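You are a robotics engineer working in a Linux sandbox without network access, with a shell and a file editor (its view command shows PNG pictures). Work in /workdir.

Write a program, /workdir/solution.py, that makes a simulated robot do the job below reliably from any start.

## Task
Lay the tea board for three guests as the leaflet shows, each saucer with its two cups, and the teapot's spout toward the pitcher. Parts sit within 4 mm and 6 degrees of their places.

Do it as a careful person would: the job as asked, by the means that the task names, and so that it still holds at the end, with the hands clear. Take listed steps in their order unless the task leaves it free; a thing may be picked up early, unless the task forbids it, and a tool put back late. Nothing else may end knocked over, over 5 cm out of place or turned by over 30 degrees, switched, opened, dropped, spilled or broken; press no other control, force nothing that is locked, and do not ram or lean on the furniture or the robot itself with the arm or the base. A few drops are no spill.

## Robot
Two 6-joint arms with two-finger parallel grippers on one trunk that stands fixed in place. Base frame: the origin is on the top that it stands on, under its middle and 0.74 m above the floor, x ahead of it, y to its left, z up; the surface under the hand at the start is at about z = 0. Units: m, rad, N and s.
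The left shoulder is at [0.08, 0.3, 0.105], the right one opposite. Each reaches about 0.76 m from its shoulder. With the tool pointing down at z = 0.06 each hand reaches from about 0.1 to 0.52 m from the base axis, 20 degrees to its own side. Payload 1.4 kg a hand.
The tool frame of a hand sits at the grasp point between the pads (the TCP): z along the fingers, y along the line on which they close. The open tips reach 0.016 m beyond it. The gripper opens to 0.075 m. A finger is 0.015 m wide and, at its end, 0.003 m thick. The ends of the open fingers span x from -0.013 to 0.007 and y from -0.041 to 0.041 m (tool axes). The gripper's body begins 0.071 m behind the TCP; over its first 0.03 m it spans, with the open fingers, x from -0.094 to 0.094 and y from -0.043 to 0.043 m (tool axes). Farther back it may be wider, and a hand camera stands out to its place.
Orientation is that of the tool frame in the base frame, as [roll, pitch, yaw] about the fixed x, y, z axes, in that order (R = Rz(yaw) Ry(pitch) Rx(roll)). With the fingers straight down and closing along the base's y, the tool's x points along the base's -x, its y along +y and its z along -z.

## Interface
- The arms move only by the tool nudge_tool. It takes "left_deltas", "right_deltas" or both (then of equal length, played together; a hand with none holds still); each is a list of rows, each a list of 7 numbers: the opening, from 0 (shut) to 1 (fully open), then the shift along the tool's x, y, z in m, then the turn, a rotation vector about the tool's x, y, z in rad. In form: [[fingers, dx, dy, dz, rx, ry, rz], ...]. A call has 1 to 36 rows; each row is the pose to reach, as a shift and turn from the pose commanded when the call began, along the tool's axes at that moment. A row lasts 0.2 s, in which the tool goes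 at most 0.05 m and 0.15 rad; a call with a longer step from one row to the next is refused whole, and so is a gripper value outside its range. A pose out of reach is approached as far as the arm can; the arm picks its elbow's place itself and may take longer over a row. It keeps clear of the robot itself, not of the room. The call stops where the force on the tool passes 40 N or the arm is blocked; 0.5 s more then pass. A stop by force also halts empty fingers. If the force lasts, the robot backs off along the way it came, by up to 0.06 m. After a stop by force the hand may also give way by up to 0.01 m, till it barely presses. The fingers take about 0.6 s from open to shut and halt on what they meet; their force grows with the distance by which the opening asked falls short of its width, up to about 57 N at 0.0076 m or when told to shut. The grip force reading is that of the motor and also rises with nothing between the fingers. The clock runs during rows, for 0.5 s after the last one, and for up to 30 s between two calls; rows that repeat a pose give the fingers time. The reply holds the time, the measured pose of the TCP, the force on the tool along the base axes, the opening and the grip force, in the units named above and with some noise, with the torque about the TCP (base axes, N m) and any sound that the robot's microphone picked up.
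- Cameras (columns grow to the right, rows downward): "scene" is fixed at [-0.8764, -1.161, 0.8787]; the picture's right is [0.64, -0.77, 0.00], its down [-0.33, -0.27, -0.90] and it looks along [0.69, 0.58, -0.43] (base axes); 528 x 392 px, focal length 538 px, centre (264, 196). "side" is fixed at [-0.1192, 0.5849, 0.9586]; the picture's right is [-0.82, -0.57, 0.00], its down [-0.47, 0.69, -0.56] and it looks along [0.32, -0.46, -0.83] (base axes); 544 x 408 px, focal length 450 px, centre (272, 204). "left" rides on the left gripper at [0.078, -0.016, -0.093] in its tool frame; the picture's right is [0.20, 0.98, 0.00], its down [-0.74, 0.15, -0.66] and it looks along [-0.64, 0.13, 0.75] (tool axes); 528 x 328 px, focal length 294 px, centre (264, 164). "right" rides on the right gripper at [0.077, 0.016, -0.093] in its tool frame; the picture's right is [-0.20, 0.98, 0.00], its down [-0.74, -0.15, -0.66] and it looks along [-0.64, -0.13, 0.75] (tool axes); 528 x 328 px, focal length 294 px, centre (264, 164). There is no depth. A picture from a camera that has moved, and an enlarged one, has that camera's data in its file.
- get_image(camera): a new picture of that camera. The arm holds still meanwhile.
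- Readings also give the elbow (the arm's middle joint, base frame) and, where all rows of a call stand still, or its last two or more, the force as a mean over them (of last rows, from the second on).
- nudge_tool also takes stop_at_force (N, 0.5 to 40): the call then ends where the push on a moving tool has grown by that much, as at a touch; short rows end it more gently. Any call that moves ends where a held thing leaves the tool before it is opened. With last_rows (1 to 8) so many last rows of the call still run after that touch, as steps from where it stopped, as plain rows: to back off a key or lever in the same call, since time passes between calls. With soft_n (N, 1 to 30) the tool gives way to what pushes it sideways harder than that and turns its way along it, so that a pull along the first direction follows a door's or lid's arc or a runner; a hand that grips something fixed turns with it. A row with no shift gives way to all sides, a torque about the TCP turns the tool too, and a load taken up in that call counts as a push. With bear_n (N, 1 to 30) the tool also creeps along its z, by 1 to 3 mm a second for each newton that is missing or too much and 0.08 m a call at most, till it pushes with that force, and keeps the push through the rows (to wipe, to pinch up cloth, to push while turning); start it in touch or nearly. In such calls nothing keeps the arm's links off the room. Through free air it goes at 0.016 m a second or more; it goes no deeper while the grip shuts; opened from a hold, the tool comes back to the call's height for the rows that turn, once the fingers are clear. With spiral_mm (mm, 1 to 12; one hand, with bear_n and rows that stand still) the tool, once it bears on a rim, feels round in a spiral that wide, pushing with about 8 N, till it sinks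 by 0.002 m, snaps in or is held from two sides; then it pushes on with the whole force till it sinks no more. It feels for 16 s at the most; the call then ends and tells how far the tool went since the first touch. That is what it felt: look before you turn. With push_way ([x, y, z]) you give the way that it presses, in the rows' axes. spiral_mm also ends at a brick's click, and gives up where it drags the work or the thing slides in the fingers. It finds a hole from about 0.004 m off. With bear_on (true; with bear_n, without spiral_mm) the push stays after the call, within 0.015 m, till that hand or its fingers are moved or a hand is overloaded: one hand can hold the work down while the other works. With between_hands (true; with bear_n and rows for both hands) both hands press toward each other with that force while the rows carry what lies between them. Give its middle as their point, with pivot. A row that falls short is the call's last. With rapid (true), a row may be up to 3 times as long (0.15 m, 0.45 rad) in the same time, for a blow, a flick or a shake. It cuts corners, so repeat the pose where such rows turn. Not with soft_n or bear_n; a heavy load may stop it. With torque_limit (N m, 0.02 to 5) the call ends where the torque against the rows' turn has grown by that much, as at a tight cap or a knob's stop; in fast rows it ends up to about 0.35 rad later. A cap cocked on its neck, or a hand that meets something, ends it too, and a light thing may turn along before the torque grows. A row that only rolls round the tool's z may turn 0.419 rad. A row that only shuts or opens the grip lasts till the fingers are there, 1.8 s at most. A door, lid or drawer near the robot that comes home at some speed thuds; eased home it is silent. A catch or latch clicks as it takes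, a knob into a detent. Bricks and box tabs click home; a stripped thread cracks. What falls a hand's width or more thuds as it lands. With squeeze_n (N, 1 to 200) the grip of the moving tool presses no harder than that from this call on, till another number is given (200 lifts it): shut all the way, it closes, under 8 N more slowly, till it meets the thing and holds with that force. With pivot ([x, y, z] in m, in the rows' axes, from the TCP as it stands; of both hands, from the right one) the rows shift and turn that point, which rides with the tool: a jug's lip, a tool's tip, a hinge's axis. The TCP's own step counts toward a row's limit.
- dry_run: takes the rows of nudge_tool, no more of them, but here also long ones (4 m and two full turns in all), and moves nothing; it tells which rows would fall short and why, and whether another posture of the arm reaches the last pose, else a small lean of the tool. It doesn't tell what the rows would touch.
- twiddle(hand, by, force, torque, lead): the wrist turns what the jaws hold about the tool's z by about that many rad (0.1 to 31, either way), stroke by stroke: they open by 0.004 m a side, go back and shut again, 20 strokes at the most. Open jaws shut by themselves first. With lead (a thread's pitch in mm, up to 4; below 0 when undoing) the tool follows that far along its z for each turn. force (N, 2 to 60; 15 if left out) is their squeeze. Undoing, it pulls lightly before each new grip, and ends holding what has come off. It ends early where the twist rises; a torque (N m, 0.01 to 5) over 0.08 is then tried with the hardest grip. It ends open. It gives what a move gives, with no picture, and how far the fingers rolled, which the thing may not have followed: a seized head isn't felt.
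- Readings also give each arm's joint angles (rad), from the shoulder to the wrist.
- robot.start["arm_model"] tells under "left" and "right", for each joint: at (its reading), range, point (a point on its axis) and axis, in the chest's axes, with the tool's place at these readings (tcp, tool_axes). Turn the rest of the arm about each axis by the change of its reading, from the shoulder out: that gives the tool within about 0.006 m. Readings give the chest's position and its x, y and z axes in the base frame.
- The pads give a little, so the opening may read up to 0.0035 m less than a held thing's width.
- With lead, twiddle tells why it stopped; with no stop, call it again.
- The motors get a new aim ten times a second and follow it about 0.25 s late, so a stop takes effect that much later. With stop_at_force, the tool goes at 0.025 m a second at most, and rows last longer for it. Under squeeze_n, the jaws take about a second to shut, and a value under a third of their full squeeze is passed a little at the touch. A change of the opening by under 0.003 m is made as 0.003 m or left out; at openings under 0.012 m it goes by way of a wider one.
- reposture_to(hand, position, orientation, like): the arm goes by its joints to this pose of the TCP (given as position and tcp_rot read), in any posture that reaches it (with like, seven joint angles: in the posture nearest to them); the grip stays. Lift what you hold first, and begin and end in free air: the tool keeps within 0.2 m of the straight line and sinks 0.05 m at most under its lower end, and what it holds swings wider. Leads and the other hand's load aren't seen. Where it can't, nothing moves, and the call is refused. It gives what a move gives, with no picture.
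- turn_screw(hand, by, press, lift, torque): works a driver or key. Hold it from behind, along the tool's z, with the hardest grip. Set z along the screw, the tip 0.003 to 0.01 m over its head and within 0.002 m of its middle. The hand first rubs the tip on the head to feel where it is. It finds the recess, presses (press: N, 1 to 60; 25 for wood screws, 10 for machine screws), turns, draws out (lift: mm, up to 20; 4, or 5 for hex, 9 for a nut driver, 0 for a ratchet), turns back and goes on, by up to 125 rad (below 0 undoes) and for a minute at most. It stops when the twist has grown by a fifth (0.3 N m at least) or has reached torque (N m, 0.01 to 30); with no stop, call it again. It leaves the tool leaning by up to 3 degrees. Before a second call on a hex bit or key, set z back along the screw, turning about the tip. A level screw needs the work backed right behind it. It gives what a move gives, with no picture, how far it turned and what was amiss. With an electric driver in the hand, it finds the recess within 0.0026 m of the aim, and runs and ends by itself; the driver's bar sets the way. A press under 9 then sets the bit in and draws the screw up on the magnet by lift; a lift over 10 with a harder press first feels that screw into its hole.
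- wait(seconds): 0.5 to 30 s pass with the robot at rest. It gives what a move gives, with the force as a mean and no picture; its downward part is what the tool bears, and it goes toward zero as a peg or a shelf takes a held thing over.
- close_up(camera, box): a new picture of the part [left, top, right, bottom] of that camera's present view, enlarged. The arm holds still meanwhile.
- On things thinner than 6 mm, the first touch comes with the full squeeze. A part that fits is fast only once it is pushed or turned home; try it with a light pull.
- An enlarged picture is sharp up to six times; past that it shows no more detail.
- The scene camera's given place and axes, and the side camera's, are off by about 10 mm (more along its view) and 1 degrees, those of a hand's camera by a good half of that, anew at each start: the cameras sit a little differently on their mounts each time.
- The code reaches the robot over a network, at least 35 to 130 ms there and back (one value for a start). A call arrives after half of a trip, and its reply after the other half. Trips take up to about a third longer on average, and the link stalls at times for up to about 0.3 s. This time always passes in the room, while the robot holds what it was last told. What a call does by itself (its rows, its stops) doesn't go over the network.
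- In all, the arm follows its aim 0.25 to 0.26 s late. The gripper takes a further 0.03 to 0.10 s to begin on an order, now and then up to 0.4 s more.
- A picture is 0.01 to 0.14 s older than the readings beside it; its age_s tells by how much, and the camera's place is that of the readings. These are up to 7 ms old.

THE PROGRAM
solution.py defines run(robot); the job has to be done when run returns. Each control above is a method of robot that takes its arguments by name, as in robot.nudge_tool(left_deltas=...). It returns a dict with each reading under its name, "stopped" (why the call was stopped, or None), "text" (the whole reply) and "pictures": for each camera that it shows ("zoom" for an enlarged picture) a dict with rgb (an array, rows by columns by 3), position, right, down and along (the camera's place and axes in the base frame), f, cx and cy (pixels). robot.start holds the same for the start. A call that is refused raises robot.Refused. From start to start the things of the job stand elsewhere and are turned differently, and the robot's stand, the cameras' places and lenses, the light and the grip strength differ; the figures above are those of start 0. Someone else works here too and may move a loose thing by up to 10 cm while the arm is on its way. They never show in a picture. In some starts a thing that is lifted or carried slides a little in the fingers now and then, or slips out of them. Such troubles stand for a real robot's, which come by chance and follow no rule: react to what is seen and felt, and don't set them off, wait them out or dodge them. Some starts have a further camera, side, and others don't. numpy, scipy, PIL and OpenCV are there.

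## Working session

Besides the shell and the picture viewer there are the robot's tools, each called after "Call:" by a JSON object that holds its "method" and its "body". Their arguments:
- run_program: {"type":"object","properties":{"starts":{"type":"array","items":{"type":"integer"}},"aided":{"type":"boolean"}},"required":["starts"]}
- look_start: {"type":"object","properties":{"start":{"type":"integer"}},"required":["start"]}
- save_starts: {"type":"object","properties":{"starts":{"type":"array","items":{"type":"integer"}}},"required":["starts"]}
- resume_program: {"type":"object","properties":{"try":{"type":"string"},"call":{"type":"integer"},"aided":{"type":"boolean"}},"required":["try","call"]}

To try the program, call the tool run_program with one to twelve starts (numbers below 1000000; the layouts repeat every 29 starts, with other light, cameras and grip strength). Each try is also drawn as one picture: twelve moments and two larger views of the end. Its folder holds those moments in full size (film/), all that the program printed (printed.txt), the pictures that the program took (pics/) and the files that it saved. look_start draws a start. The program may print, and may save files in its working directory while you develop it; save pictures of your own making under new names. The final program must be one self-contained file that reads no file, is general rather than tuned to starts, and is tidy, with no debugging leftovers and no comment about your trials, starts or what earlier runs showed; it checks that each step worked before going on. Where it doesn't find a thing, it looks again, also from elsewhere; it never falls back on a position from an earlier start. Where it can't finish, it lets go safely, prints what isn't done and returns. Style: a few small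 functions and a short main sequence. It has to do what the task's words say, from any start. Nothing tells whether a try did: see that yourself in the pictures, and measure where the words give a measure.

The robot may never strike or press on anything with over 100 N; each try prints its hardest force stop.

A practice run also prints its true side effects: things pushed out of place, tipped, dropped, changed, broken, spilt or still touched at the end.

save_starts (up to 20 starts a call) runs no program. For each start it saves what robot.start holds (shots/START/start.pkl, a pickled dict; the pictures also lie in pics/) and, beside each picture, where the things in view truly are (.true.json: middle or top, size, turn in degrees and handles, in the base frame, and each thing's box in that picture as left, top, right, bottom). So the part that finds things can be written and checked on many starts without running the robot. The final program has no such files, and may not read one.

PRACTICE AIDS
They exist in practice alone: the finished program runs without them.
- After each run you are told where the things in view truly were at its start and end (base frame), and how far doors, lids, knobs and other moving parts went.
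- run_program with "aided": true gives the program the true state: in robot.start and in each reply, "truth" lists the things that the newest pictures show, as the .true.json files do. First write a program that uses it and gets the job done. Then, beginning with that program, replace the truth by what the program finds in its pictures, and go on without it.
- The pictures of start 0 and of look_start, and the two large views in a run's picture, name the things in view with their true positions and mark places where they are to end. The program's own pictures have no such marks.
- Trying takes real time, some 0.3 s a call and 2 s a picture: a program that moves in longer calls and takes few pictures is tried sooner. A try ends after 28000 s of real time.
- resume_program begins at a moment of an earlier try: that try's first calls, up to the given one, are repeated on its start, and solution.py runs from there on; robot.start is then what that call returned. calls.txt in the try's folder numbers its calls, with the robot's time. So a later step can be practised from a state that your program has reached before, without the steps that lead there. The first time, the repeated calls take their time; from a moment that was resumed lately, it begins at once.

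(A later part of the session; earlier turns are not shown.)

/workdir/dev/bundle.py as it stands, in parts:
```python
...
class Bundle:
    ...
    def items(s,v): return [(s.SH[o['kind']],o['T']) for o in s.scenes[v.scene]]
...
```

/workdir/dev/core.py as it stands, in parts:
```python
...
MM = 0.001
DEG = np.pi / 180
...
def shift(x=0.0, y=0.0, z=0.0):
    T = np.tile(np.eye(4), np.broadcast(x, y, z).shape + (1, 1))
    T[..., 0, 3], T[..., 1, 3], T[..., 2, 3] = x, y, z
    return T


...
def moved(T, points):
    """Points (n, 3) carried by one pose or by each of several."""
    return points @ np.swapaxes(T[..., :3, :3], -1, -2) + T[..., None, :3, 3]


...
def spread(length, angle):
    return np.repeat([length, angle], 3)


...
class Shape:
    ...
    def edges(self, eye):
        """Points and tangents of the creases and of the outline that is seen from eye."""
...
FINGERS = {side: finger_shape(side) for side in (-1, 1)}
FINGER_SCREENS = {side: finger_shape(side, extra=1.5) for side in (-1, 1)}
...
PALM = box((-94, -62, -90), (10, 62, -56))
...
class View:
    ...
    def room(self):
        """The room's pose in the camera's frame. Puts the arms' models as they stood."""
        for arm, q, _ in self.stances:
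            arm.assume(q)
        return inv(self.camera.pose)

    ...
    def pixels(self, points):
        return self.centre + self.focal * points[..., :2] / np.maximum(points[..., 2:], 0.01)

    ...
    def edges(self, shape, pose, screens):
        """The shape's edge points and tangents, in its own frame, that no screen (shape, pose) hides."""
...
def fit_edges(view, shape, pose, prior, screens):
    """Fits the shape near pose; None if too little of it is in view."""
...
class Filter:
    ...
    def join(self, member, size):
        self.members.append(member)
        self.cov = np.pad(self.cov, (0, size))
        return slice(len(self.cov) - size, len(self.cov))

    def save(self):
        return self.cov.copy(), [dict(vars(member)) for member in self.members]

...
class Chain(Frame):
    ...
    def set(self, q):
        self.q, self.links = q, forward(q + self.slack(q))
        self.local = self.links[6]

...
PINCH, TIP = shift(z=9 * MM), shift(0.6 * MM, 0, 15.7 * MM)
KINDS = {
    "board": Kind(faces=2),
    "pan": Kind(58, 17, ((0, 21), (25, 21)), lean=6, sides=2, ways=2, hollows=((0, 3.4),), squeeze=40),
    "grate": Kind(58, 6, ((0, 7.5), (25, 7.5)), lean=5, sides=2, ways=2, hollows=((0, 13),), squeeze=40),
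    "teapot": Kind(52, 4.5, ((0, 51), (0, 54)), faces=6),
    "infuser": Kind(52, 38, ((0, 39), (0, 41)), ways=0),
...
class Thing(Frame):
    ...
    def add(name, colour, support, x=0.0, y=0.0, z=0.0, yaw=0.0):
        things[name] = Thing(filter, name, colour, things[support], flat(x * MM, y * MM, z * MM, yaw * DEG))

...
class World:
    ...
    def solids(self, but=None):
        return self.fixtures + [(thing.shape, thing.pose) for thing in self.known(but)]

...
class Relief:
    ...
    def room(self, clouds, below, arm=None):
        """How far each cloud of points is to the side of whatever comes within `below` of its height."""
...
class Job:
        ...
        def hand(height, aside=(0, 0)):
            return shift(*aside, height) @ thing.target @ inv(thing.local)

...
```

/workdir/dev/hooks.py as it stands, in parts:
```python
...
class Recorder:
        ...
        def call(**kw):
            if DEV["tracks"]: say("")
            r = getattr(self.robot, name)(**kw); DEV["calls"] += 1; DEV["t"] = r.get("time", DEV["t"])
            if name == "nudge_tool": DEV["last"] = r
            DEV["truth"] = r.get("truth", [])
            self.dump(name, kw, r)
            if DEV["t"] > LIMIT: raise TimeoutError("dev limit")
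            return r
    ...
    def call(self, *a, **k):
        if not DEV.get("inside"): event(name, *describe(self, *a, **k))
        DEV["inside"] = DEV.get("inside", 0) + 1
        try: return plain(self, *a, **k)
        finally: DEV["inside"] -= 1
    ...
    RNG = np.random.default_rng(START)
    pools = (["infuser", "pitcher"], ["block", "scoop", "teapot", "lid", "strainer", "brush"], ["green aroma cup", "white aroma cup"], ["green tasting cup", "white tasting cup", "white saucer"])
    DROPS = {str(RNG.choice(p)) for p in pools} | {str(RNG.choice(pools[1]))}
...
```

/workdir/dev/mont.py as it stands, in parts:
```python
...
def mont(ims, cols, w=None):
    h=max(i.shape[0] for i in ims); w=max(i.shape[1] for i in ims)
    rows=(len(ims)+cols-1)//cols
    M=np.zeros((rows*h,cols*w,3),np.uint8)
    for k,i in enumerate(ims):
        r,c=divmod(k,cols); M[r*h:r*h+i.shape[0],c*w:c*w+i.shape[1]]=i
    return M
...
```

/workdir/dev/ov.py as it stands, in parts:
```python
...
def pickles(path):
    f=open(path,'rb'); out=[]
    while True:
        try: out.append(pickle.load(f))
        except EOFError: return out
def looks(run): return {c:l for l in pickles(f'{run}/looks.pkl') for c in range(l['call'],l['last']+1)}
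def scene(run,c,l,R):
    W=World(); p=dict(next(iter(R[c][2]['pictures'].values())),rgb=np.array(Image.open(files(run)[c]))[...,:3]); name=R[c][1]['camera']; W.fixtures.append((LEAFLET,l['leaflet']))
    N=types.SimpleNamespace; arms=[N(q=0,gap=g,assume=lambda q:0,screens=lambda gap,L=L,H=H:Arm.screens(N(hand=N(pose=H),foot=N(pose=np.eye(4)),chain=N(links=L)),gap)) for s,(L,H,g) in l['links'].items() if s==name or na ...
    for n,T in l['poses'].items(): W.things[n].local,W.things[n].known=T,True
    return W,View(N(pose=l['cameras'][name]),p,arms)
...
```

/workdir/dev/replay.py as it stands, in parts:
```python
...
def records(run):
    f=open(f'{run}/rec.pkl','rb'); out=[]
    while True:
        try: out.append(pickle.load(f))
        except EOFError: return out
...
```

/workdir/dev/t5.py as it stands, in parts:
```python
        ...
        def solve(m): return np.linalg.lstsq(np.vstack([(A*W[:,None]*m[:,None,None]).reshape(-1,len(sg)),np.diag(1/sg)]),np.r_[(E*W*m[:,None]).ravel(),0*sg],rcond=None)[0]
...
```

View /workdir/dev/a.png

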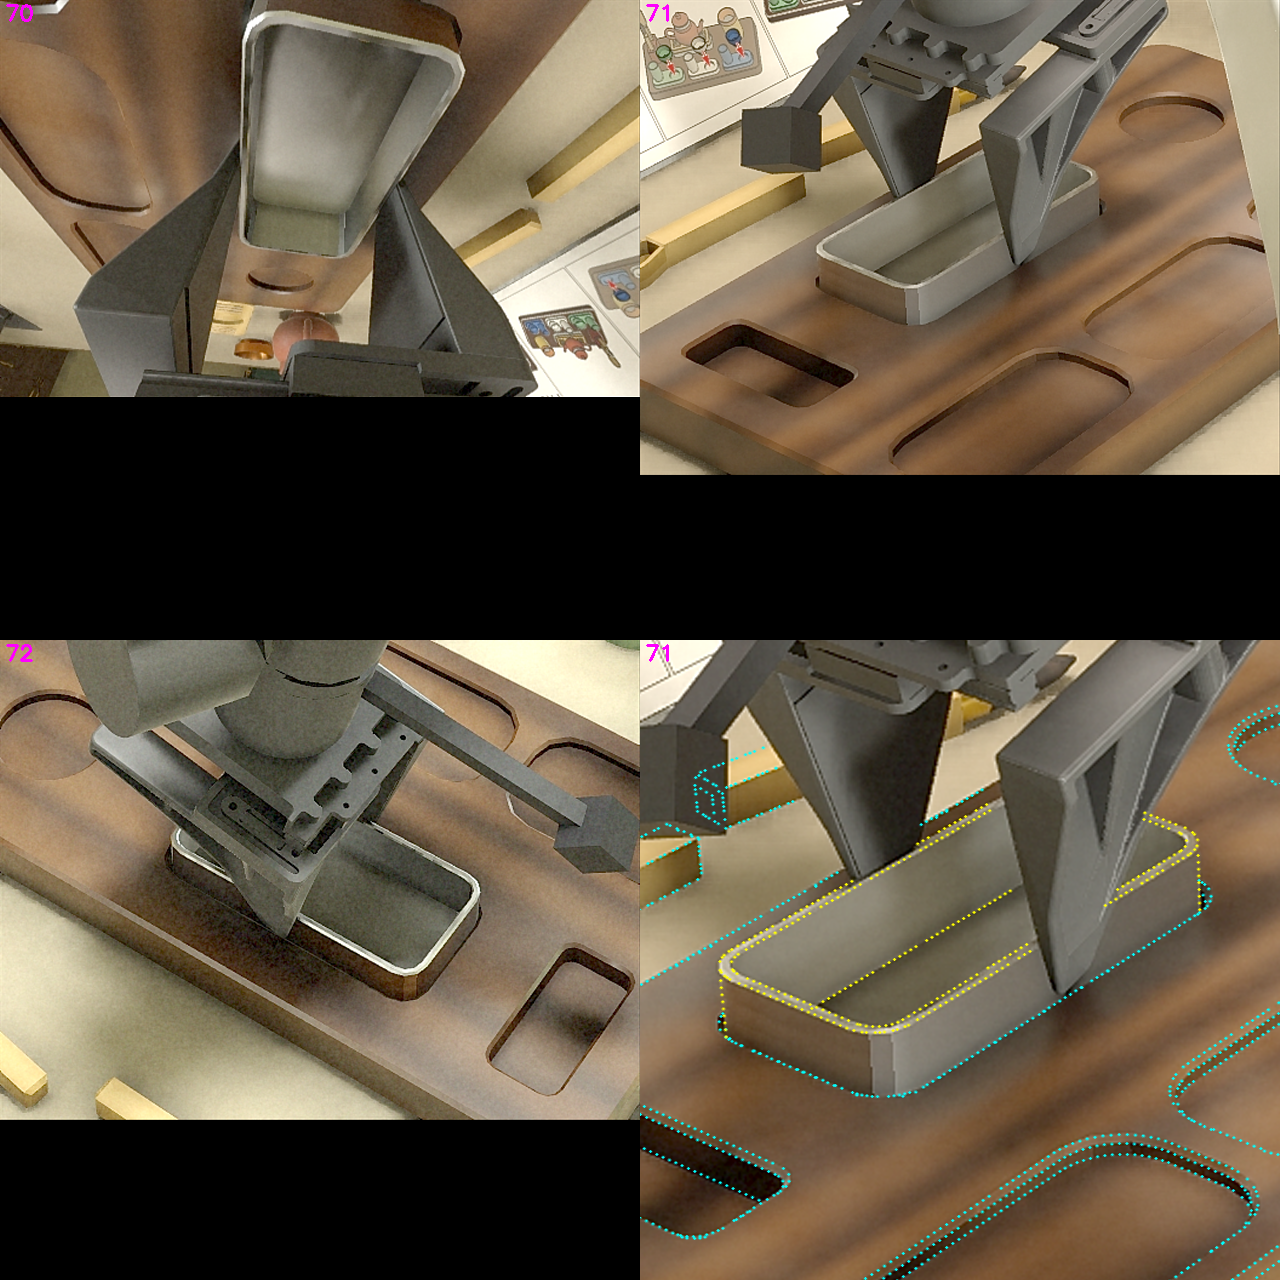

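```bash
cd /workdir/dev; cat src/p5*; grep -n "FINGER" src/p2*.py | cut -c1-260; sed -n 290,306p src/p6*
```

```text
# ---------------------------------------------------------------- estimates

class Filter:
    """A Kalman filter over the small errors of its members' poses."""

    def __init__(self):
        self.members, self.cov = [], np.zeros((0, 0))

    def join(self, member, size):
        self.members.append(member)
        self.cov = np.pad(self.cov, (0, size))
        return slice(len(self.cov) - size, len(self.cov))

    def save(self):
        return self.cov.copy(), [dict(vars(member)) for member in self.members]

    def load(self, state):
        self.cov = state[0].copy()
        for member, saved in zip(self.members, state[1]):
            vars(member).update(saved)

    def reset(self, span, cov):
        self.cov[span], self.cov[:, span] = 0, 0
        self.cov[span, span] = cov

    def replace(self, span, rows):
        """The errors in span become these combinations of all errors."""
        self.cov[span] = rows @ self.cov
        self.cov[:, span] = self.cov @ rows.T

    def update(self, rows, info, pull):
        """Takes in a measurement of rows @ errors, given by its information matrix and vector."""
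        link = self.cov @ rows.T
        gain = link @ np.linalg.inv(np.eye(len(rows)) + info @ rows @ link)
        self.cov -= gain @ info @ link.T
        self.cov = (self.cov + self.cov.T) / 2
        step = gain @ pull
        for member in self.members:
            member.correct(step[member.span])


class Frame:
    """An uncertain pose, fixed to a parent frame or to the room."""

    def __init__(self, filter, local, sigma, parent=None):
        self.filter, self.local, self.sigma, self.parent = filter, local, sigma, parent
        self.span = filter.join(self, len(sigma))
        self.doubt_anew()

    def doubt_anew(self):
        self.filter.reset(self.span, np.diag(self.sigma ** 2))

    def correct(self, step):
        self.local = self.local @ pose_of(step)

    def loosen(self, cov):
        self.filter.cov[self.span, self.span] += cov

    @property
    def pose(self):
        return self.parent.pose @ self.local if self.parent else self.local

    def motion(self):
        """How the filter's errors move this frame in the room."""
        rows = self.parent.motion() if self.parent else np.zeros((6, len(self.filter.cov)))
        rows[:, self.span] = self._own_motion()
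        return rows

    def _own_motion(self):
        return adjoint(self.pose)

    def motion_from(self, other):
        """How the filter's errors move this frame against another, along its own axes."""
        return adjoint(inv(self.pose)) @ (self.motion() - (other.motion() if other else 0))


class Chain(Frame):
    """An arm's tool frame: the joints' readings plus their offsets and their sag under weight."""

    def __init__(self, filter, foot):
        self.errors, self.q = np.zeros(10), np.zeros(6)
        super().__init__(filter, None, np.r_[[2 * DEG] * 6, 0.015, 0.015, 0.04, 0.04], foot)
        self.set(self.q)

    def set(self, q):
        self.q, self.links = q, forward(q + self.slack(q))
        self.local = self.links[6]

    def slack(self, q):
        return self._by_error(q) @ self.errors

    @staticmethod
    def _by_error(q):
        links = forward(q)
        weight = links[..., 6:, :3, :] @ [-0.04, 0, -0.1, 1]
        axes = links[..., [1, 2, 3, 4], :, :] @ np.eye(4)[[axis for _, axis in JOINTS[1:5]], :, None]
        levers = np.cross(weight - links[..., 1:5, :3, 3], axes[..., :3, 0])[..., None, :, 2]
        return np.concatenate([np.eye(6) + 0 * levers[..., :1], np.eye(6)[:, 1:5] * levers], -1)

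    def correct(self, step):
        self.errors = self.errors + step
        self.set(self.q)

    def _own_motion(self):
        links = self.parent.pose @ self.links
        axes = np.array([link[:3, axis] for link, (_, axis) in zip(links, JOINTS)])
        return np.c_[np.cross(links[:6, :3, 3], axes), axes].T @ self._by_error(self.q)


def camera_pose(picture):
    axes = Rotation.from_matrix(np.transpose([picture["right"], picture["down"], picture["along"]]))
    return frame(picture["position"], axes.as_matrix())


class Camera(Frame):
    """A camera that is fixed in the room, or to a hand that reads as given."""

    def __init__(self, filter, robot, name, sigma, hand=None, reading=np.eye(4)):
        self.robot, self.name, self.table_hue = robot, name, None
        self.first = robot.start["pictures"][name]
        self.nominal = inv(reading) @ camera_pose(self.first)
        super().__init__(filter, self.nominal, sigma, hand)

    def close_up(self, point, reach, arms):
        """An enlarged picture of what lies within reach of a point."""
        whole = View(self, self.first)
        seen = moved(whole.room, point[None])[0]
        half = np.maximum(whole.focal * reach / seen[2], whole.size[1] / 12)
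        corners = np.clip(whole.pixels(seen), half, whole.size - half) + [[-half], [half]]
        reply = self.robot.close_up(camera=self.name, box=np.clip(corners, 0, whole.size).ravel().tolist())
        self.loosen(np.diag(spread(0.2 * MM, 0) ** 2))
        return View(self, reply["pictures"]["zoom"], arms)


src/p2b_models.py:61:FINGERS = {side: finger_shape(side) for side in (-1, 1)}
src/p2b_models.py:62:FINGER_SCREENS = {side: finger_shape(side, extra=1.5) for side in (-1, 1)}
src/p2b_models.py:63:FINGER_HEEL = Shape(Bar([(-66, -94, -45, 2, 25), (-47, -94, -45, 2, 21), (-44, -72, -45, 2, 20), (-33, -50, -45, 1, 16)]))
src/p2b_models.py:64:FINGER_BODY = np.vstack([FINGERS[1].clouds[0] + [0, 0, 1.8 * MM], FINGERS[1].skin, thinned(FINGER_HEEL.creases[0], 6 * MM)])
        others = self.solids(but=thing) + [screen for arm, _, gap in view.stances for screen in arm.screens(gap)]
        return [(shape, room @ pose) for shape, pose in others]

    def expected(self, view, frame, shape):
        """A shape's pose in the camera's frame, and that pose's covariance."""
        pose, rows = view.room @ frame.pose, frame.motion_from(view.camera)
        return pose, rows @ self.filter.cov @ rows.T + fit_doubt(view, shape, pose)

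    def accept(self, view, frame, shape, fit):
        """Corrects all estimates by a fit that began at the frame's expected pose."""
        soften = np.linalg.inv(np.eye(6) + fit.info @ fit_doubt(view, shape, view.room @ frame.pose))
        self.filter.update(frame.motion_from(view.camera), soften @ fit.info, soften @ fit.pull)

    def colour_match(self, view, thing, fit):
        """How much of the thing's fitted outline has its colour, and how much of that patch spills over."""
        pose, screens = view.room @ thing.pose @ pose_of(fit.step), self.screens(view, thing)
        depth = np.linalg.norm(moved(pose, thing.shape.middle[None]))
```

```bash
cd /workdir/dev; cat src/p4*; cat replay.py | head -40
```

```text
# ---------------------------------------------------------------- pictures

def tones(rgb, blur=0.8):
    """Brightness and two hues on a log scale, which shade and colour cast only shift."""
    mix = np.array([[0.33, 0.33, 0.33], [1.2, -1.2, 0], [0.6, 0.6, -1.2]], np.float32)
    return cv2.transform(np.log(cv2.GaussianBlur(rgb.astype(np.float32), (0, 0), blur) + 12), mix)


TABLE, GREY, YELLOW, RED, GREEN, BLUE, DARK = range(7)


def table_hue(views):
    """The commonest hue in the brighter half of the pictures."""
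    samples = [tones(view.rgb)[::4, ::4].reshape(-1, 3) for view in views]
    hues = np.vstack([s[s[:, 0] > np.median(s[:, 0]), 1:] for s in samples])
    counts, red, yellow = np.histogram2d(*hues.T, 200, [(-1, 1)] * 2)
    i, j = np.unravel_index(cv2.GaussianBlur(counts, (0, 0), 2).argmax(), counts.shape)
    return np.array([red[i], yellow[j]])


class View:
    """A camera's picture, and how the arms that may show in it stood. Points are in the camera's frame."""

    def __init__(self, camera, picture, arms=()):
        self.camera, self.stances, self.anchored = camera, [(arm, arm.q, arm.gap) for arm in arms], False
        self.rgb, self.focal = picture["rgb"], picture["f"]
        self.centre = np.array([picture["cx"], picture["cy"]]) - 0.5
        self.size = np.array(self.rgb.shape[1::-1])

    @property
    def room(self):
        """The room's pose in the camera's frame. Puts the arms' models as they stood."""
        for arm, q, _ in self.stances:
            arm.assume(q)
        return inv(self.camera.pose)

    @cached_property
    def hues(self):
        """How much redder and how much yellower than the table each pixel is."""
        hues = tones(self.rgb, 1.0)[..., 1:] - self.camera.table_hue
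        table = hues[np.abs(hues).max(-1) < 0.06]
        red, yellow = np.moveaxis(hues - (np.median(table, 0) if len(table) > 5000 else 0), -1, 0)
        return red - 0.25 * yellow, yellow

    @cached_property
    def colours(self):
        red, yellow = self.hues
        tests = [self.rgb.max(-1) < 14, yellow < -0.45, red < -0.12, red > 0.08, yellow > 0.18, yellow < -0.1]
        return np.select(tests, [DARK, BLUE, GREEN, RED, YELLOW, GREY], TABLE).astype(np.uint8)

    def pixels(self, points):
        return self.centre + self.focal * points[..., :2] / np.maximum(points[..., 2:], 0.01)

    def contains(self, points):
        pixels = self.pixels(points)
        return (points[..., 2] > 0.02) & (pixels > 3).all(-1) & (pixels < self.size - 4).all(-1)

    def silhouette(self, shapes):
        mask = np.zeros(self.rgb.shape[:2], np.uint8)
        for shape, pose in shapes:
            for lump in shape.lumps:
                points = moved(pose, lump)
                if self.contains(points).any():
                    hull = cv2.convexHull(np.round(self.pixels(points[points[:, 2] > 0.01])).astype(np.int32))
                    cv2.fillConvexPoly(mask, hull, 1)
        return mask > 0

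    def edges(self, shape, pose, screens):
        """The shape's edge points and tangents, in its own frame, that no screen (shape, pose) hides."""
        eye = inv(pose)[:3, 3]
        points, tangents = shape.edges(eye)
        seen = moved(pose, points)
        k = np.flatnonzero(self.contains(seen) & (np.abs(np.sum(tangents * unit(eye - points), 1)) < 0.97))
        k = k[one_per_cell(np.c_[self.pixels(seen[k]), seen[k, 2] * 1000], 3.0)]
        k = k[~shape.hides(points[k], eye)]
        k = k[one_per_cell(self.pixels(seen[k]), 3.0)]
        for screen, place in screens:
            back = inv(place)
            k = k[~screen.hides(moved(back, seen[k]), back[:3, 3])]
        return points[k], tangents[k]

    def linearise(self, pose, points, tangents):
        """Pixels, normals across the edges, and how the pixels move with a step of the pose."""
        seen, along = moved(pose, points), tangents @ pose[:3, :3].T
        slope = seen[:, :2] / seen[:, 2:]
        along = along[:, :2] - slope * along[:, 2:]
        by_shift = np.dstack([np.tile(np.eye(2), (len(seen), 1, 1)), -slope]) @ pose[:3, :3]
        by_shift *= self.focal / seen[:, 2, None, None]
        return self.pixels(seen), unit(along[:, ::-1] * [-1, 1]), np.dstack([by_shift, np.cross(points[:, None], by_shift)])


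class Patch:
    """The part of a view round some pixels."""

    def __init__(self, view, pixels, border):
        self.corner = np.maximum(pixels.min(0) - border, 0).astype(int)
        (left, top), (right, bottom) = self.corner, (pixels.max(0) + border).astype(int)
        self.tones = tones(view.rgb[top:bottom, left:right])

    def search(self, pixels, normals, motion, prior):
        """The step within the prior that lays the most edge points on edges, by guided sampling."""
        rng = np.random.default_rng(0)
        some = rng.permutation(len(pixels))[:250]
        root = np.linalg.cholesky(prior)
        motion = (motion[some] @ root).reshape(-1, 6).T
        way = np.round(np.arctan2(normals[some, 1], normals[some, 0]) * 8 / np.pi).astype(int) % 8
        maps, last = self._edge_maps(), np.array(self.tones.shape[1::-1]) - 1
        mean, scatter = np.zeros(6), np.eye(6)
        for width, count in ((7, 1500), (7, 600), (3, 500), (3, 400), (3, 300), (1, 300), (1, 300)):
            tries = np.vstack([mean, mean + rng.standard_normal((count, 6)) @ np.linalg.cholesky(scatter).T])
            at = pixels[some] - self.corner + 0.5 + (tries @ motion).reshape(count + 1, -1, 2)
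            at = np.clip(at, 0, last).astype(int)
            score = 0.3 * maps[width][way, at[..., 1], at[..., 0]].sum(1) - 0.5 * np.sum(tries ** 2, 1)
            best = tries[np.argsort(-score)[:24]]
            mean, scatter = best[:12].mean(0), 1.3 * np.cov(best.T) + 0.08 * scatter
        return root @ mean

    def _edge_maps(self):
        """Edge strength in eight directions, widened by each of three amounts."""
        gx, gy = (cv2.Sobel(self.tones, -1, k, 1 - k, scale=1 / 8) for k in (1, 0))
        xx, xy, yy = (cv2.GaussianBlur(np.einsum("ijk,ijk->ij", a, b), (0, 0), 0.8) for a, b in ((gx, gx), (gx, gy), (gy, gy)))
        c, s = (f(np.arange(8, dtype=np.float32) * np.pi / 8)[:, None, None] for f in (np.cos, np.sin))
        maps = np.sqrt(np.maximum(xx * c * c + 2 * xy * c * s + yy * s * s, 0))
        maps = np.maximum(maps - 1.3 * np.roll(maps, 4, 0), 0)
        maps /= maps + 0.03
        return {w: np.array([cv2.GaussianBlur(cv2.dilate(m, np.ones((w, w))), (0, 0), w / 2) for m in maps])
                for w in (7, 3, 1)}

    def match(self, pixels, normals, width):
        """For each edge point, the offset across it to the likeliest edge, and how clear that is."""
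        across = np.arange(-11, 12) / 2
        profile = 0
        for aside in (-1.3, 0, 1.3):
            at = (pixels - self.corner + aside * normals[:, ::-1] * [-1, 1])[:, None] + across[:, None] * normals[:, None]
            profile += cv2.remap(self.tones, at.astype(np.float32), None, cv2.INTER_CUBIC, borderMode=cv2.BORDER_REPLICATE)
        strength = np.linalg.norm(profile[:, 2:] - profile[:, :-2], axis=-1) / 3
        before, here, after = strength[:, :-2], strength[:, 1:-1], strength[:, 2:]
        merit = ((here >= before) & (here > after)) * (here / (here + 0.05)) ** 2 * np.exp(-(across[2:-2] / width) ** 2 / 2)
        pick = np.arange(len(pixels)), merit.argmax(1)
        before, here, after = before[pick], here[pick], after[pick]
        fine = np.clip((before - after) / np.minimum(before - 2 * here + after, -1e-9), -1, 1) / 4
        return across[2:-2][pick[1]] + fine, (merit[pick] > 0) * np.clip((here - 0.01) / 0.04, 0, 1)


@dataclass
class Fit:
    """A shape fitted to a picture: the step from the expected pose, and what the edges say about it."""
    step: np.ndarray
    info: np.ndarray
    pull: np.ndarray
    doubt: float
    count: int
    hits: float
    surprise: float = 0.0


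def fit_edges(view, shape, pose, prior, screens):
    """Fits the shape near pose; None if too little of it is in view."""
    step = np.zeros(6)
    edges = view.edges(shape, pose, screens)
    if len(edges[0]) < 20:
        return None
    pixels, normals, motion = view.linearise(pose, *edges)
    doubt = np.sqrt(np.einsum("nij,jk,nik->n", motion, prior, motion).mean())
    patch = Patch(view, pixels, 12 + 2.5 * doubt)
    if doubt > 2:
        step = patch.search(pixels, normals, motion, prior)
        edges = view.edges(shape, pose @ pose_of(step), screens)
        if len(edges[0]) < 20:
            return None
    stiffness = np.linalg.inv(prior)
    for width in (2.5, 2, 1.5, 1.2, 1.2):
        pixels, normals, motion = view.linearise(pose @ pose_of(step), *edges)
        rows = np.einsum("ni,nij->nj", normals, motion)
        offset, clear = patch.match(pixels, normals, width)
        weighted = rows.T * clear / (1 + (offset / (0.6 * width)) ** 2)
        info, pull = weighted @ rows, weighted @ (offset + rows @ step)
        step = np.linalg.solve(info + stiffness, pull)
    return Fit(step, info, pull, doubt, len(offset), np.mean(np.minimum(2 * clear, 1) * np.exp(-(offset / 1.2) ** 4)))


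"""Replays a run with its own solution.py (or with core.py + hooks if 'new'), dumping the looks."""
import sys,os,pickle,importlib.util,numpy as np
from PIL import Image
class Done(BaseException): pass
def records(run):
    f=open(f'{run}/rec.pkl','rb'); out=[]
    while True:
        try: out.append(pickle.load(f))
        except EOFError: return out
import functools,glob
@functools.cache
def files(run):
    F=sorted((f for f in glob.glob(f'{run}/pics/*.png') if '/000_' not in f),key=lambda f:int(os.path.basename(f).split('_')[0]))
    return dict(zip([k for k,r in enumerate(records(run)) if r[0] in('get_image','close_up')],F))
def with_pics(run,k,r):
    for c,p in r.get('pictures',{}).items(): p['rgb']=np.array(Image.open(files(run)[k] if k else f'{run}/pics/000_{c}.png'))[...,:3]
    return r
class Stub:
    Refused=Done
    def __init__(s,run,last=None): s.run,s.R,s.k=run,records(run)[:last],0; s.start=with_pics(run,0,s.R[0][2])
    def __getattr__(s,name):
        def call(**kw):
            s.k+=1
            if s.k>=len(s.R) or s.R[s.k][0]!=name: print('replay ends at',s.k,name); raise Done
            r=s.R[s.k][2]; return with_pics(s.run,s.k,dict(r,pictures={c:dict(p) for c,p in r.get('pictures',{}).items()}))
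        return call
def module(path):
    spec=importlib.util.spec_from_file_location('sol',path); m=importlib.util.module_from_spec(spec); sys.modules['sol']=m; spec.loader.exec_module(m); return m
if __name__=='__main__':
    run=os.path.abspath(sys.argv[1]); m=module(run+'/solution.py'); stub=Stub(run); f=open(run+'/looks.pkl','wb'); look=m.Job.look
    def dumped(job,arm,*a,**k):
        out=look(job,arm,*a,**k); pickle.dump(dict(call=stub.k,side=arm.side,q=arm.q,gap=arm.gap,mount=arm.camera.local,camera=arm.camera.pose,hue=arm.table_hue,load=arm.load and arm.load.name,poses={t.name:t.pose for t in job.world.known()},seen={t.name:v for t,v in out[1].items()}),f); return out
    m.Job.look=dumped; m.note=lambda *a:None
    try: m.plain_run(stub)
    except Done: pass
```

```bash
cd /workdir/dev; export OMP_NUM_THREADS=1 OPENBLAS_NUM_THREADS=1; sed -n 45,77p src/p2b*| cut -c1-220; cat > fg.py <<'E'
"""fg.py runs...: residual of the fingers, as the room's close-ups show them, in the hand's frame at the tips"""
from ov import *
np.set_printoptions(precision=1,suppress=True,linewidth=200)
def residual(W,v,hand,gap):
    """information on a common step at the tips"""
    out=[]
    for side in FINGERS:
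        P=hand@shift(y=side*gap/2); screens=[(s,v.room@T) for s,T in W.solids()]+[(PALM,v.room@hand),(FINGER_SCREENS[-side],v.room@hand@shift(y=-side*gap/2))]
        fit=fit_edges(v,FINGERS[side],v.room@P,np.diag(spread(2*MM,.6*DEG)**2),screens)
        if fit and fit.hits>.6 and fit.count>60: out.append(fit)
    return out
for name in sys.argv[1:]:
    run='/workdir/runs/'+name; L=looks(run); R=records(run); res={'left':[],'right':[]}; done=set()
    for c,l in L.items():
        if l['call'] in done or l['last']==l['call'] or not l['load'] or R[l['last']][0]!='close_up' or R[l['call']][0]!='get_image': continue
        done.add(l['call'])
        if len(done)%3: continue
        info,pull=np.diag(spread(5*MM,.5*DEG)**-2),0
        for k in range(l['call']+1,l['last']+1):
            W,v=scene(run,k,l,R)
            for f in residual(W,v,l['hand'],l['gap']): info=info+f.info; pull=pull+f.pull
        if np.any(pull): res[l['side']].append(np.linalg.solve(info,pull)/spread(MM,DEG))
    for s,r in res.items():
        if r: print(name,s,len(r),'median',np.median(r,0),'mad',np.median(np.abs(r-np.median(r,0)),0)[:3],flush=True)
E
(python fg.py 031_start2 031_start4 031_start5 031_start7 > /tmp/a.txt &  python fg.py 031_start9 031_start19 031_start20 031_start21 >/tmp/b.txt; wait); cat /tmp/a.txt /tmp/b.txt
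```

```text
                        (7.1, 29.6), (4, 32)])),
    "pitcher": Shape(Sweep([(23.1, 0), (23.1, 6.1), (26.9, 13), (28.4, 20), (28.6, 65.8), (25.2, 65.8), (25, 22),
                            (19.6, 8.5)], lip=(5.8, 0.31, 45))),
    "strainer": Shape(Sweep([(22.4, 0), (23.8, 1.2), (23.8, 7), (28.9, 7), (28.9, 19), (26.2, 19), (17.1, 3.3)])),
    "block": Shape(slab(33, 15, [(5.5, 0), (5.5, 49), (4.5, 50)]),
                   *(peg([(10, 6.4), (48.4, 6.4), (50, 8), (51, 8)], x, cut=True) for x in (-18, 18))),
    "scoop": scoop_shape(),
    "brush": Shape(peg(HANDLE), Sweep([(5.2, 84), (5.2, 96), (5.7, 110), (4, 121), (0.8, 130)])),
    "saucer": Shape(slab(49.1, 25.1, [(17.1, 0), (17.1, 12.6), (15.6, 14.1)]),
                    well((-27, 0), 12, 9.2, 14.1, 1.1), well((22, 0), 15, 9.2, 14.1, 1.1)),
    "aroma cup": Shape(Sweep([(11.3, 0), (11.3, 5.6), (15.4, 13.4), (15.8, 49), (14.8, 50), (13.1, 50), (13, 18),
                              (9, 9)])),
    "tasting cup": Shape(Sweep([(14.4, 0), (14.4, 6.4), (21.7, 13.8), (23, 20), (23.5, 29.5), (20.8, 29.5), (17, 14),
                                (11.7, 7)])),
}
TINTED = {"brush": Shape(peg([(0, 6), (96, 6)]))}
FINGERS = {side: finger_shape(side) for side in (-1, 1)}
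FINGER_SCREENS = {side: finger_shape(side, extra=1.5) for side in (-1, 1)}
FINGER_HEEL = Shape(Bar([(-66, -94, -45, 2, 25), (-47, -94, -45, 2, 21), (-44, -72, -45, 2, 20), (-33, -50, -45, 1, 16)]))
FINGER_BODY = np.vstack([FINGERS[1].clouds[0] + [0, 0, 1.8 * MM], FINGERS[1].skin, thinned(FINGER_HEEL.creases[0], 6 * MM)])
PALM = box((-94, -62, -90), (10, 62, -56))
LINK_SCREENS = {1: box((-40, -45, -40), (40, 45, 300)), 2: box((-30, -40, -20), (280, 40, 100)),
                3: box((-40, -40, -40), (115, 40, 80)), 6: box((-82, -38, -205), (-6, 38, -90))}
HAND_BODY = np.vstack([crust((-94, -45, -101), (8, 45, -68)), crust((-80, -35, -205), (-8, 35, -95), 20),
                       crust((-8, -22, -150), (80, 22, -115), 20)])
FOREARM_BODY = crust((-30, -35, 20), (280, 35, 95), 35)
CAMERA_BODY = crust((-14, -11, -25), (14, 11, 2), 8)
LEAFLET = Shape(Bar([(0, -3, 150, -215, 215), (280, 115, 150, -215, 215)]))
FOOT = Shape(slab(36, 100, [(2, 0), (2, 4)]), Sweep([(45, 0), (45, 150)]))
POLE = Shape(Sweep([(50, 0), (50, 40)], at=(-5, 0)), Tube([(-5, 30, 32), (-5, 80, 32), (-60, 400, 32)]))
PARKED_ARM = Shape(Sweep([(65, -9), (65, 500)], core=(170, 0), at=(165, 0)))


031_start2 left 17 median [ 1.4  0.2  1.7 -0.3  0.4 -0.5] mad [2.1 1.8 2. ]
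031_start2 right 8 median [ 0.3 -0.1 -0.5  0.   1.1  0.2] mad [0.2 0.3 0.6]
031_start4 left 17 median [ 0.8  0.5  2.  -0.1  0.5 -0. ] mad [0.6 1.1 0.5]
031_start4 right 1 median [ 0.3  0.5  3.4 -1.4 -1.1 -0.3] mad [0. 0. 0.]
031_start5 left 13 median [ 0.   5.4 -2.4  0.2  0.2  0.4] mad [6.4 4.2 5.3]
031_start5 right 6 median [-6.7  0.1  2.9  0.2  1.1  0.8] mad [7.6 2.5 1.1]
031_start7 left 6 median [ 1.1 -0.1  1.2 -0.   1.  -0.5] mad [0.4 0.1 0.8]
031_start7 right 15 median [-0.  -0.4  2.5 -0.1  0.4  0.1] mad [0.6 0.4 0.7]
031_start9 left 17 median [ 0.5 -0.1  2.2  0.1  0.7  0.4] mad [0.3 0.3 0.6]
031_start9 right 3 median [-10.4  -0.8  11.5   0.1   1.2   0. ] mad [0.7 0.7 1.1]
031_start19 left 15 median [-0.4  0.4  2.4 -0.   0.4  0.4] mad [0.8 0.7 0.6]
031_start19 right 5 median [-10.7   1.7   9.2  -0.2   0.9  -0.1] mad [2.1 4.5 1.4]
031_start20 left 12 median [ 1.1  1.   0.7  0.2  0.4 -0.1] mad [1.1 1.1 1. ]
031_start20 right 7 median [ 0.1  0.2  2.7 -0.4  1.1 -0.5] mad [0.2 0.1 0. ]
031_start21 left 16 median [ 1.1  1.4 -1.2  0.2 -0.1  0.4] mad [2.1 2.  2.1]
031_start21 right 1 median [-0.6 -0.3  3.  -0.5  0.9  0.5] mad [0. 0. 0.]
```

```bash
cd /workdir/dev; export OMP_NUM_THREADS=1 OPENBLAS_NUM_THREADS=1; sed -n 1,30p src/p2b* | grep -A9 "def finger_shape"; cat > fv.py <<'E'
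"""fv.py run:call... : finger overlays, enlarged round the tips"""
from ov import *
ims=[]
for a in sys.argv[1:]:
    name,c=a.split(':'); run='/workdir/runs/'+name; L=looks(run); R=records(run); c=int(c); l=L[c]; W,v=scene(run,c,l,R); back=v.room; size=480
    u=v.pixels(moved(back@l['hand'],np.array([[0,-l['gap']/2-.012,0],[0,l['gap']/2+.012,0],[0,0,.03],[0,0,-.04]]))); w=np.ptp(u,axis=0).max()*1.1+20; s=size/w; o=(u.min(0)+u.max(0))/2-w/2
    g=(v.rgb/max(np.percentile(v.rgb,99),60)).clip(0,1)**0.6*255
    im=cv2.warpAffine(g.astype('u1'),np.array([[s,0,-o[0]*s],[0,s,-o[1]*s]]),(size,size),flags=cv2.INTER_CUBIC)
    for side in FINGERS:
        T=back@l['hand']@shift(y=side*l['gap']/2)
        for u in (v.pixels(moved(T,v.edges(FINGERS[side],T,[])[0]))-o)*s: cv2.circle(im,(int(u[0]*16),int(u[1]*16)),12,(255,255,0),-1,cv2.LINE_AA,4)
    cv2.putText(im,a[4:],(5,20),0,.7,(255,0,255),2); ims.append(im)
Image.fromarray(mont(ims,3)).save('a.png')
E
grep -h " lower" ../runs/031_start9/log.txt | head -9 | cut -c1-12 | tr '\n' ' '; grep -h "PLAN" ../runs/031_start9/log.txt | head -9 | cut -c1-40; python fv.py 031_start2:70 031_start2:71 031_start2:72 031_start2:583 031_start2:584 031_start2:585
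```

```text
def finger_shape(side, extra=0.0):
    sections = [(-58, -72, 6.8, 2.8, 24.5), (-38, -49.3, 6.8, 1.8, 17.1), (-18, -32, 6.6, 0.7, 8.5),
[61 116s] lo [95 154s] lo [108 168s] l [137 201s] l [170 238s] l [200 275s] l [216 293s] l [247 338s] l [278 381s] l [44 62s] PLAN pan 1.1 left tilt -10 -10 
[73 125s] PLAN grate 1.3 left tilt 20 20
[120 179s] PLAN teapot 1.5 left tilt 35 
[148 210s] PLAN infuser 1.5 left tilt 50
[183 248s] PLAN lid 1.8 right tilt 55 55
[227 302s] PLAN pitcher 1.1 left tilt 40
[258 347s] PLAN strainer 1.3 right tilt 
[289 389s] PLAN block 1.5 left tilt 25 2
[317 432s] PLAN scoop 3.8 left tilt 10 1
```

View /workdir/dev/a.png

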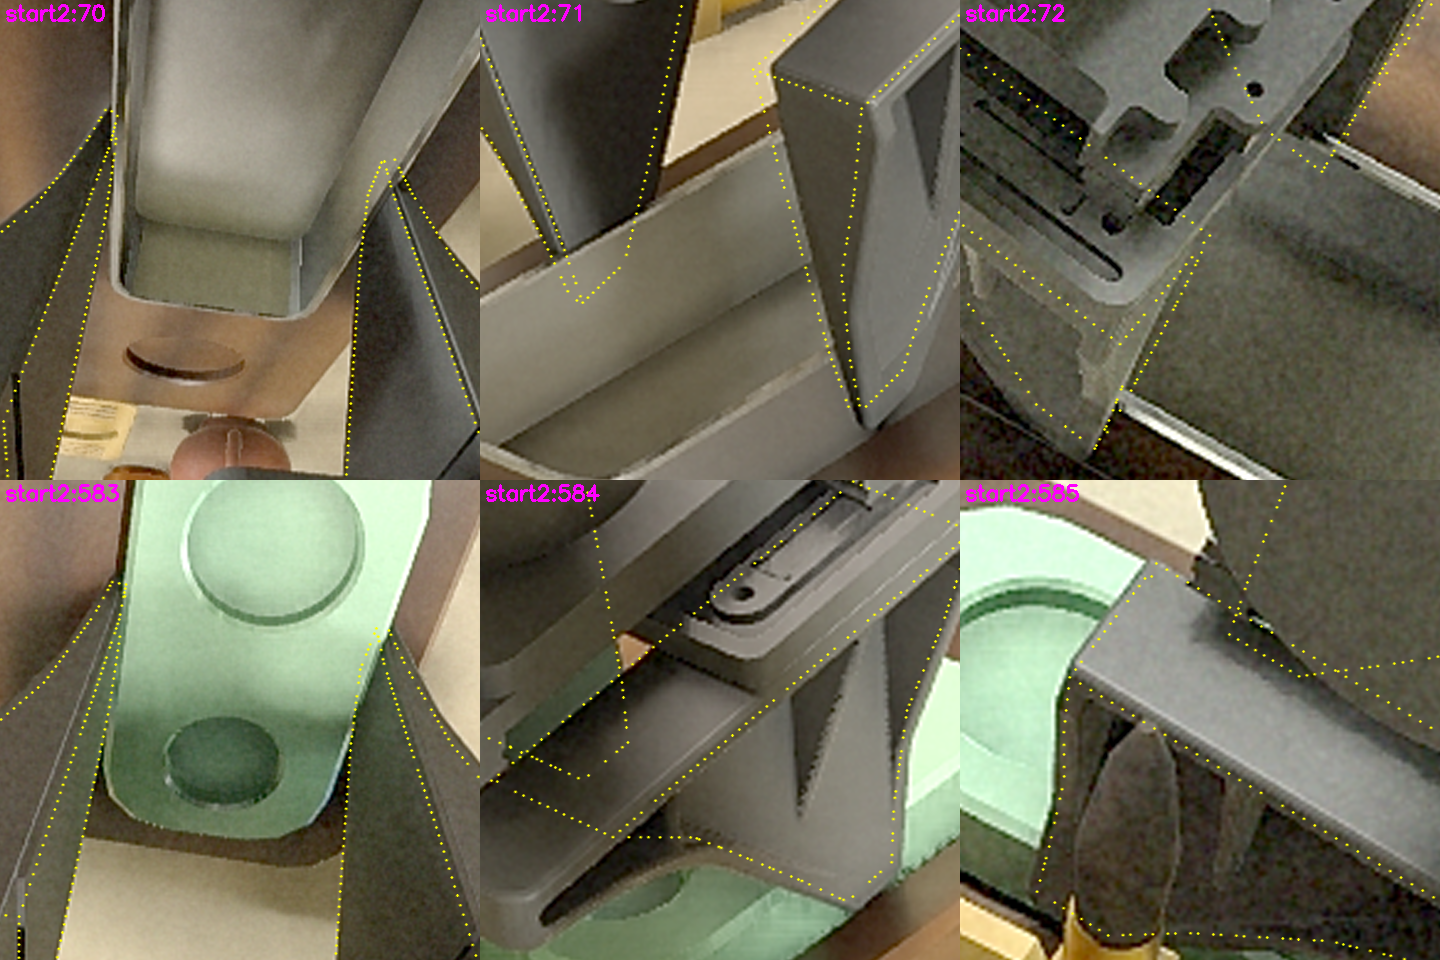

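```bash
cd /workdir/dev; export OMP_NUM_THREADS=1 OPENBLAS_NUM_THREADS=1; cat > gs.py <<'E'
"""gs.py pattern: in-hand pose at the last look before lowering, against the planned grip (thing's axes, at the pinch)"""
from ov import *; import glob,collections
np.set_printoptions(precision=1,suppress=True,linewidth=200)
D=collections.defaultdict(list)
for run in sorted(sum((glob.glob(f'/workdir/runs/{p}') for p in sys.argv[1:]),[])):
    LL=pickles(run+'/looks.pkl'); E=[e for e in pickles(run+'/events.pkl') if e[1]=='hold']; row=[]
    for c,_,name,_,level,grip in E:
        ls=[l for l in LL if l['call']>c][:2]
        if len(ls)<2 or ls[1]['load']!=name: continue
        l=ls[1]; T=l['poses'][name]; d=(l['hand']@PINCH)[:3,3]-(T@grip@PINCH)[:3,3]; k=KINDS[next(k for k in KINDS if name.endswith(k))]
        if k.ways==0 or True: D[name.split()[-1] if 'cup' not in name else name.split()[1]].append(d[2]*1e3); row.append(f"{name[:2] if ' ' not in name else ''.join(w[0] for w in name.split())}{l['side'][0].upper()}{d[2]*1e3:.0f}")
    print(run[-7:],*row)
for n,d in D.items(): print(n,len(d),np.percentile(d,[0,10,50,90,100]))
E
python gs.py '031_*' '030_start?' '030_start1?'
```

```text
_start0 paL-1 grR-1 teR-2 inR-1 liR1 piR-2 stR-1 blR-1 scL-2 brR-0 gsL-1 wsL-0 bsL-1 gacL-2 wacL-1 bacL-1 gtcL-0 wtcL-2 btcL-2
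start10 paL0 grL-3 teL-0 inL3 liL-2 piL-3 stL2 blL-4 scL-1 brL-1 gsL-2 wsL-1 bsL-1 gacL-6 wacL-1 bacL-2 gtcL-1 wtcL-1 btcL-2
start12 paR-1 grR-1 teR-1 inR1 liR-1 piR-1 stR0 blR-1 scR-0 brR-1 gsL0 wsR-2 bsR1 gacR-7 wacR-0 bacR1 gtcR0 wtcR-1 btcR1
_start6 paR-2 grR4 teR1 inR-4 liL-2 piR-9 piR1 stR0 blR-3 scR-1 brR1 gsL-2 wsL2 bsR1 gacL-2 wacL0 bacL-2 gtcL-1 wtcR-1 btcL-4
_start8 paR-1 grR-1 teR-1 inR-1 liR-0 piR0 stR-1 blR-2 scL1 brR1 gsR0 wsL-3 bsR-2 gacL-2 wacL-6 bacL0 gtcL-4 wtcL-2 btcR-1
start11 paR-2 grL1 teR-1 inR-1 liR2
start18 paL-2 grR-0 teR-0
start19 paR-2 grL-1 teR2 inL-3 liR-0 piR1 stR-1 blL-2 scL-1 brL1 gsL-2 wsL-0 bsL0 gacL-1 wacL-1 bacL-2 gtcL0 wtcL-1 btcL-1
_start2 paL-4 paL-2 grR-3 teR-2 inR-4 liR-1 piR1 stR-0 blL2 scL1 brL1 gsL-2 gsL-2 wsL-3 wsL-2 bsL-5 bsR1 bsR-2 gacL11 wacL-2 bacL2 gtcL-2 wtcL-1 btcL-1
start20 paL-2 grR-2 teR-0 inR0 liR-1 piR-1 stR-4 blL-4 scL-1 brL-0 gsL-0 wsL-1 bsR-1 gacL-1 wacL-2 bacL-1 gtcL-4 wtcL-2 btcL-2
start21 paL-1 grL-1 teL-1 inL-2 liL1 piR-3 stL-2 blL3 scL-2 brL-1 gsL2 wsL4 bsL-2 gacL-9 wacL-1 bacL-3 gtcL-2 wtcL-2 btcL4
_start4 paL-2 grL-1 teL-1 inL-0 liL-1 piR-0 stL-5 blL-0 scL0 brL-0 gsL1 wsL-3 bsL-1 gacL-5 wacL1 bacL-0 gtcL-2 wtcL0 btcL-2
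_start5 paL-2 grR-0 teR2 inR-3 liL-1 piR-2 stR-1 blL-2 scL-0 brL-1 gsL-2 wsL-1 wsL-3 wsL-1 bsR-3 bsR-1 gacL-0 wacL-0 bacL-2 gtcL-1 wtcL-5 btcL-3
_start7 paR-2 grR-2 teR-0 inR-2 liR2 piR-2 stR2 blR-1 scL0 brR1 gsL1 wsR-2 wsR-0 bsR-2 gacL1 wacL1 wacR-1 bacR-4 gtcL-0 wtcR-6 btcR-1
_start9 paL-1 grL-1 teL-0 inL0 liR-1 piL-1 stR-3 blL12 scL-0 brL-1 gsL1 wsL-1 bsL-1 bsL-1 gacL-4 wacL-2 bacL-0 gtcL-8 wtcL-2 btcL-8
pan 16 [-3.7 -2.4 -1.6 -0.6  0.2]
grate 15 [-3.  -2.3 -1.   0.3  3.6]
teapot 15 [-1.9 -1.5 -0.4  1.3  1.9]
infuser 14 [-4.1 -3.5 -1.   0.7  2.8]
lid 14 [-2.1 -1.4 -0.6  1.5  1.9]
pitcher 14 [-8.5 -3.3 -1.   0.8  1. ]
strainer 13 [-4.6 -3.5 -1.   1.4  2.2]
block 13 [-4.4 -3.7 -1.2  2.4 11.9]
scoop 13 [-1.9 -1.7 -0.3  1.   1.3]
brush 13 [-1.3 -1.1 -0.4  0.9  1.3]
saucer 48 [-4.8 -2.6 -1.2  1.1  4.2]
aroma 40 [-9.  -4.6 -1.3  0.8 11.3]
tasting 39 [-8.2 -4.4 -1.5  0.2  4.4]
```

```bash
cd /workdir/dev; export OMP_NUM_THREADS=1 OPENBLAS_NUM_THREADS=1; for a in "2 green aroma" "9 block" "21 green aroma" "9 green tasting"; do set -- $a; s=$1; shift; n=$(grep -n "PLAN $*" ../runs/031_start$s/log.txt | tail -1 | cut -d: -f1); sed -n "$n,+13p" ../runs/031_start$s/log.txt | grep -v circle | cut -c1-210 | awk -v w="$(echo $* | sed 's/green aroma/gac/;s/green tasting/gtc/')" '/^      see/{o=""; for(i=1;i<=NF;i++) if(index($i,w":")) {o=$i; if(index($i,"<")) for(j=i+1;j<=NF&&!index($(j-1),">");j++) o=o" "$j}; print "     ",o; next} {print}' | head -9; done
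```

```text
[842 1157s] PLAN green aroma cup 0.8 left tilt 15 15 at [378.3 400.6   0. ] 
      gac:131=79
      gac:165=79
[849 1174s] grasp [-0.3 -0.3 -0.3 -0.1 -0.2  0.2]
      gac:169/122/101=71/78/81<W2.5:45/53/68[ -1. -
      gac:160/133/116=69/80/80
[861 1186s] lower [-0.1  0.7  7.5  0.1  0.  -0.2] F [ 2.6 -0.4  1.9] gap 29.5
      gac:166/120/97=68/79/77
[867 1190s] down [ 0.8  0.2  0.8 -0.3 -0.1  0.1] F [2.3 0.5 6.7] gap 29.5
[289 389s] PLAN block 1.5 left tilt 25 25 at [172.6  -1.   -0. ] 
      block:248=94
      block:300=93
[295 407s] grasp [ 1.6  0.7  0.3 -0.4 -0.2  0.1]
      block:307/253/228=93/92/92<W2.5:51/45/68[ 1.9 0.4 -12. 0.7 0. -1. ]>
      block:293/261/230=91/98/91
[306 423s] lower [-0.  -0.6 12.9 -0.2  0.1  0. ] F [ 0.2 -0.4 -0.8] gap 28.3
      block:295/206/182=92/96/93
[312 427s] down [-0.  -0.1  0.1 -0.3 -0.1  0.5] F [0.7 0.1 0.6] gap 28.3
[522 678s] PLAN green aroma cup 0.8 left tilt 10 10 at [230.7 554.7  -0. ] 
      gac:147=73
      gac:180=72
[528 693s] grasp [ 1.2  0.2 -1.1 -0.1  0.2 -0.1]
      gac:164/117/86=58/86/73<W2.5:37/66/74[ 0.4 0.
      gac:169/112/91=59/88/76
[541 705s] lower [ 0.  -0.2  8.   0.1 -0.  -0.1] F [-1.2  0.  -0.8] gap 30.7
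      gac:170/99/87=63/86/72
[547 710s] down [ 0.8 -0.2  0.9  0.3 -0.5 -0. ] F [ 1.3 -0.8 10.5] gap 30.7
[592 805s] PLAN green tasting cup 1.8 left tilt 40 40 at [634.1 458.1  -0. ] 
      gtc:153=78
      gtc:165=74
[597 816s] grasp [ 0.3  0.7 -0.7  0.1 -0.  -0.2]
      gtc:80/144/158=84/72/75<W2.5:58/44/43[-2. 0.4 7.7 -0.1 2.1 -0.1]>
      gtc:79/116/111=80/70/89
[608 832s] lower [-0.1  0.1  6.9 -0.   0.2  0.1] F [-0.6  0.9 -0.6] gap 44.2
      gtc:54/86/82=88/67/80
[614 837s] down [-0.2 -0.7  0.8  0.1 -0.4 -0.4] F [ 1.5 -2.2  5.4] gap 44.2
```

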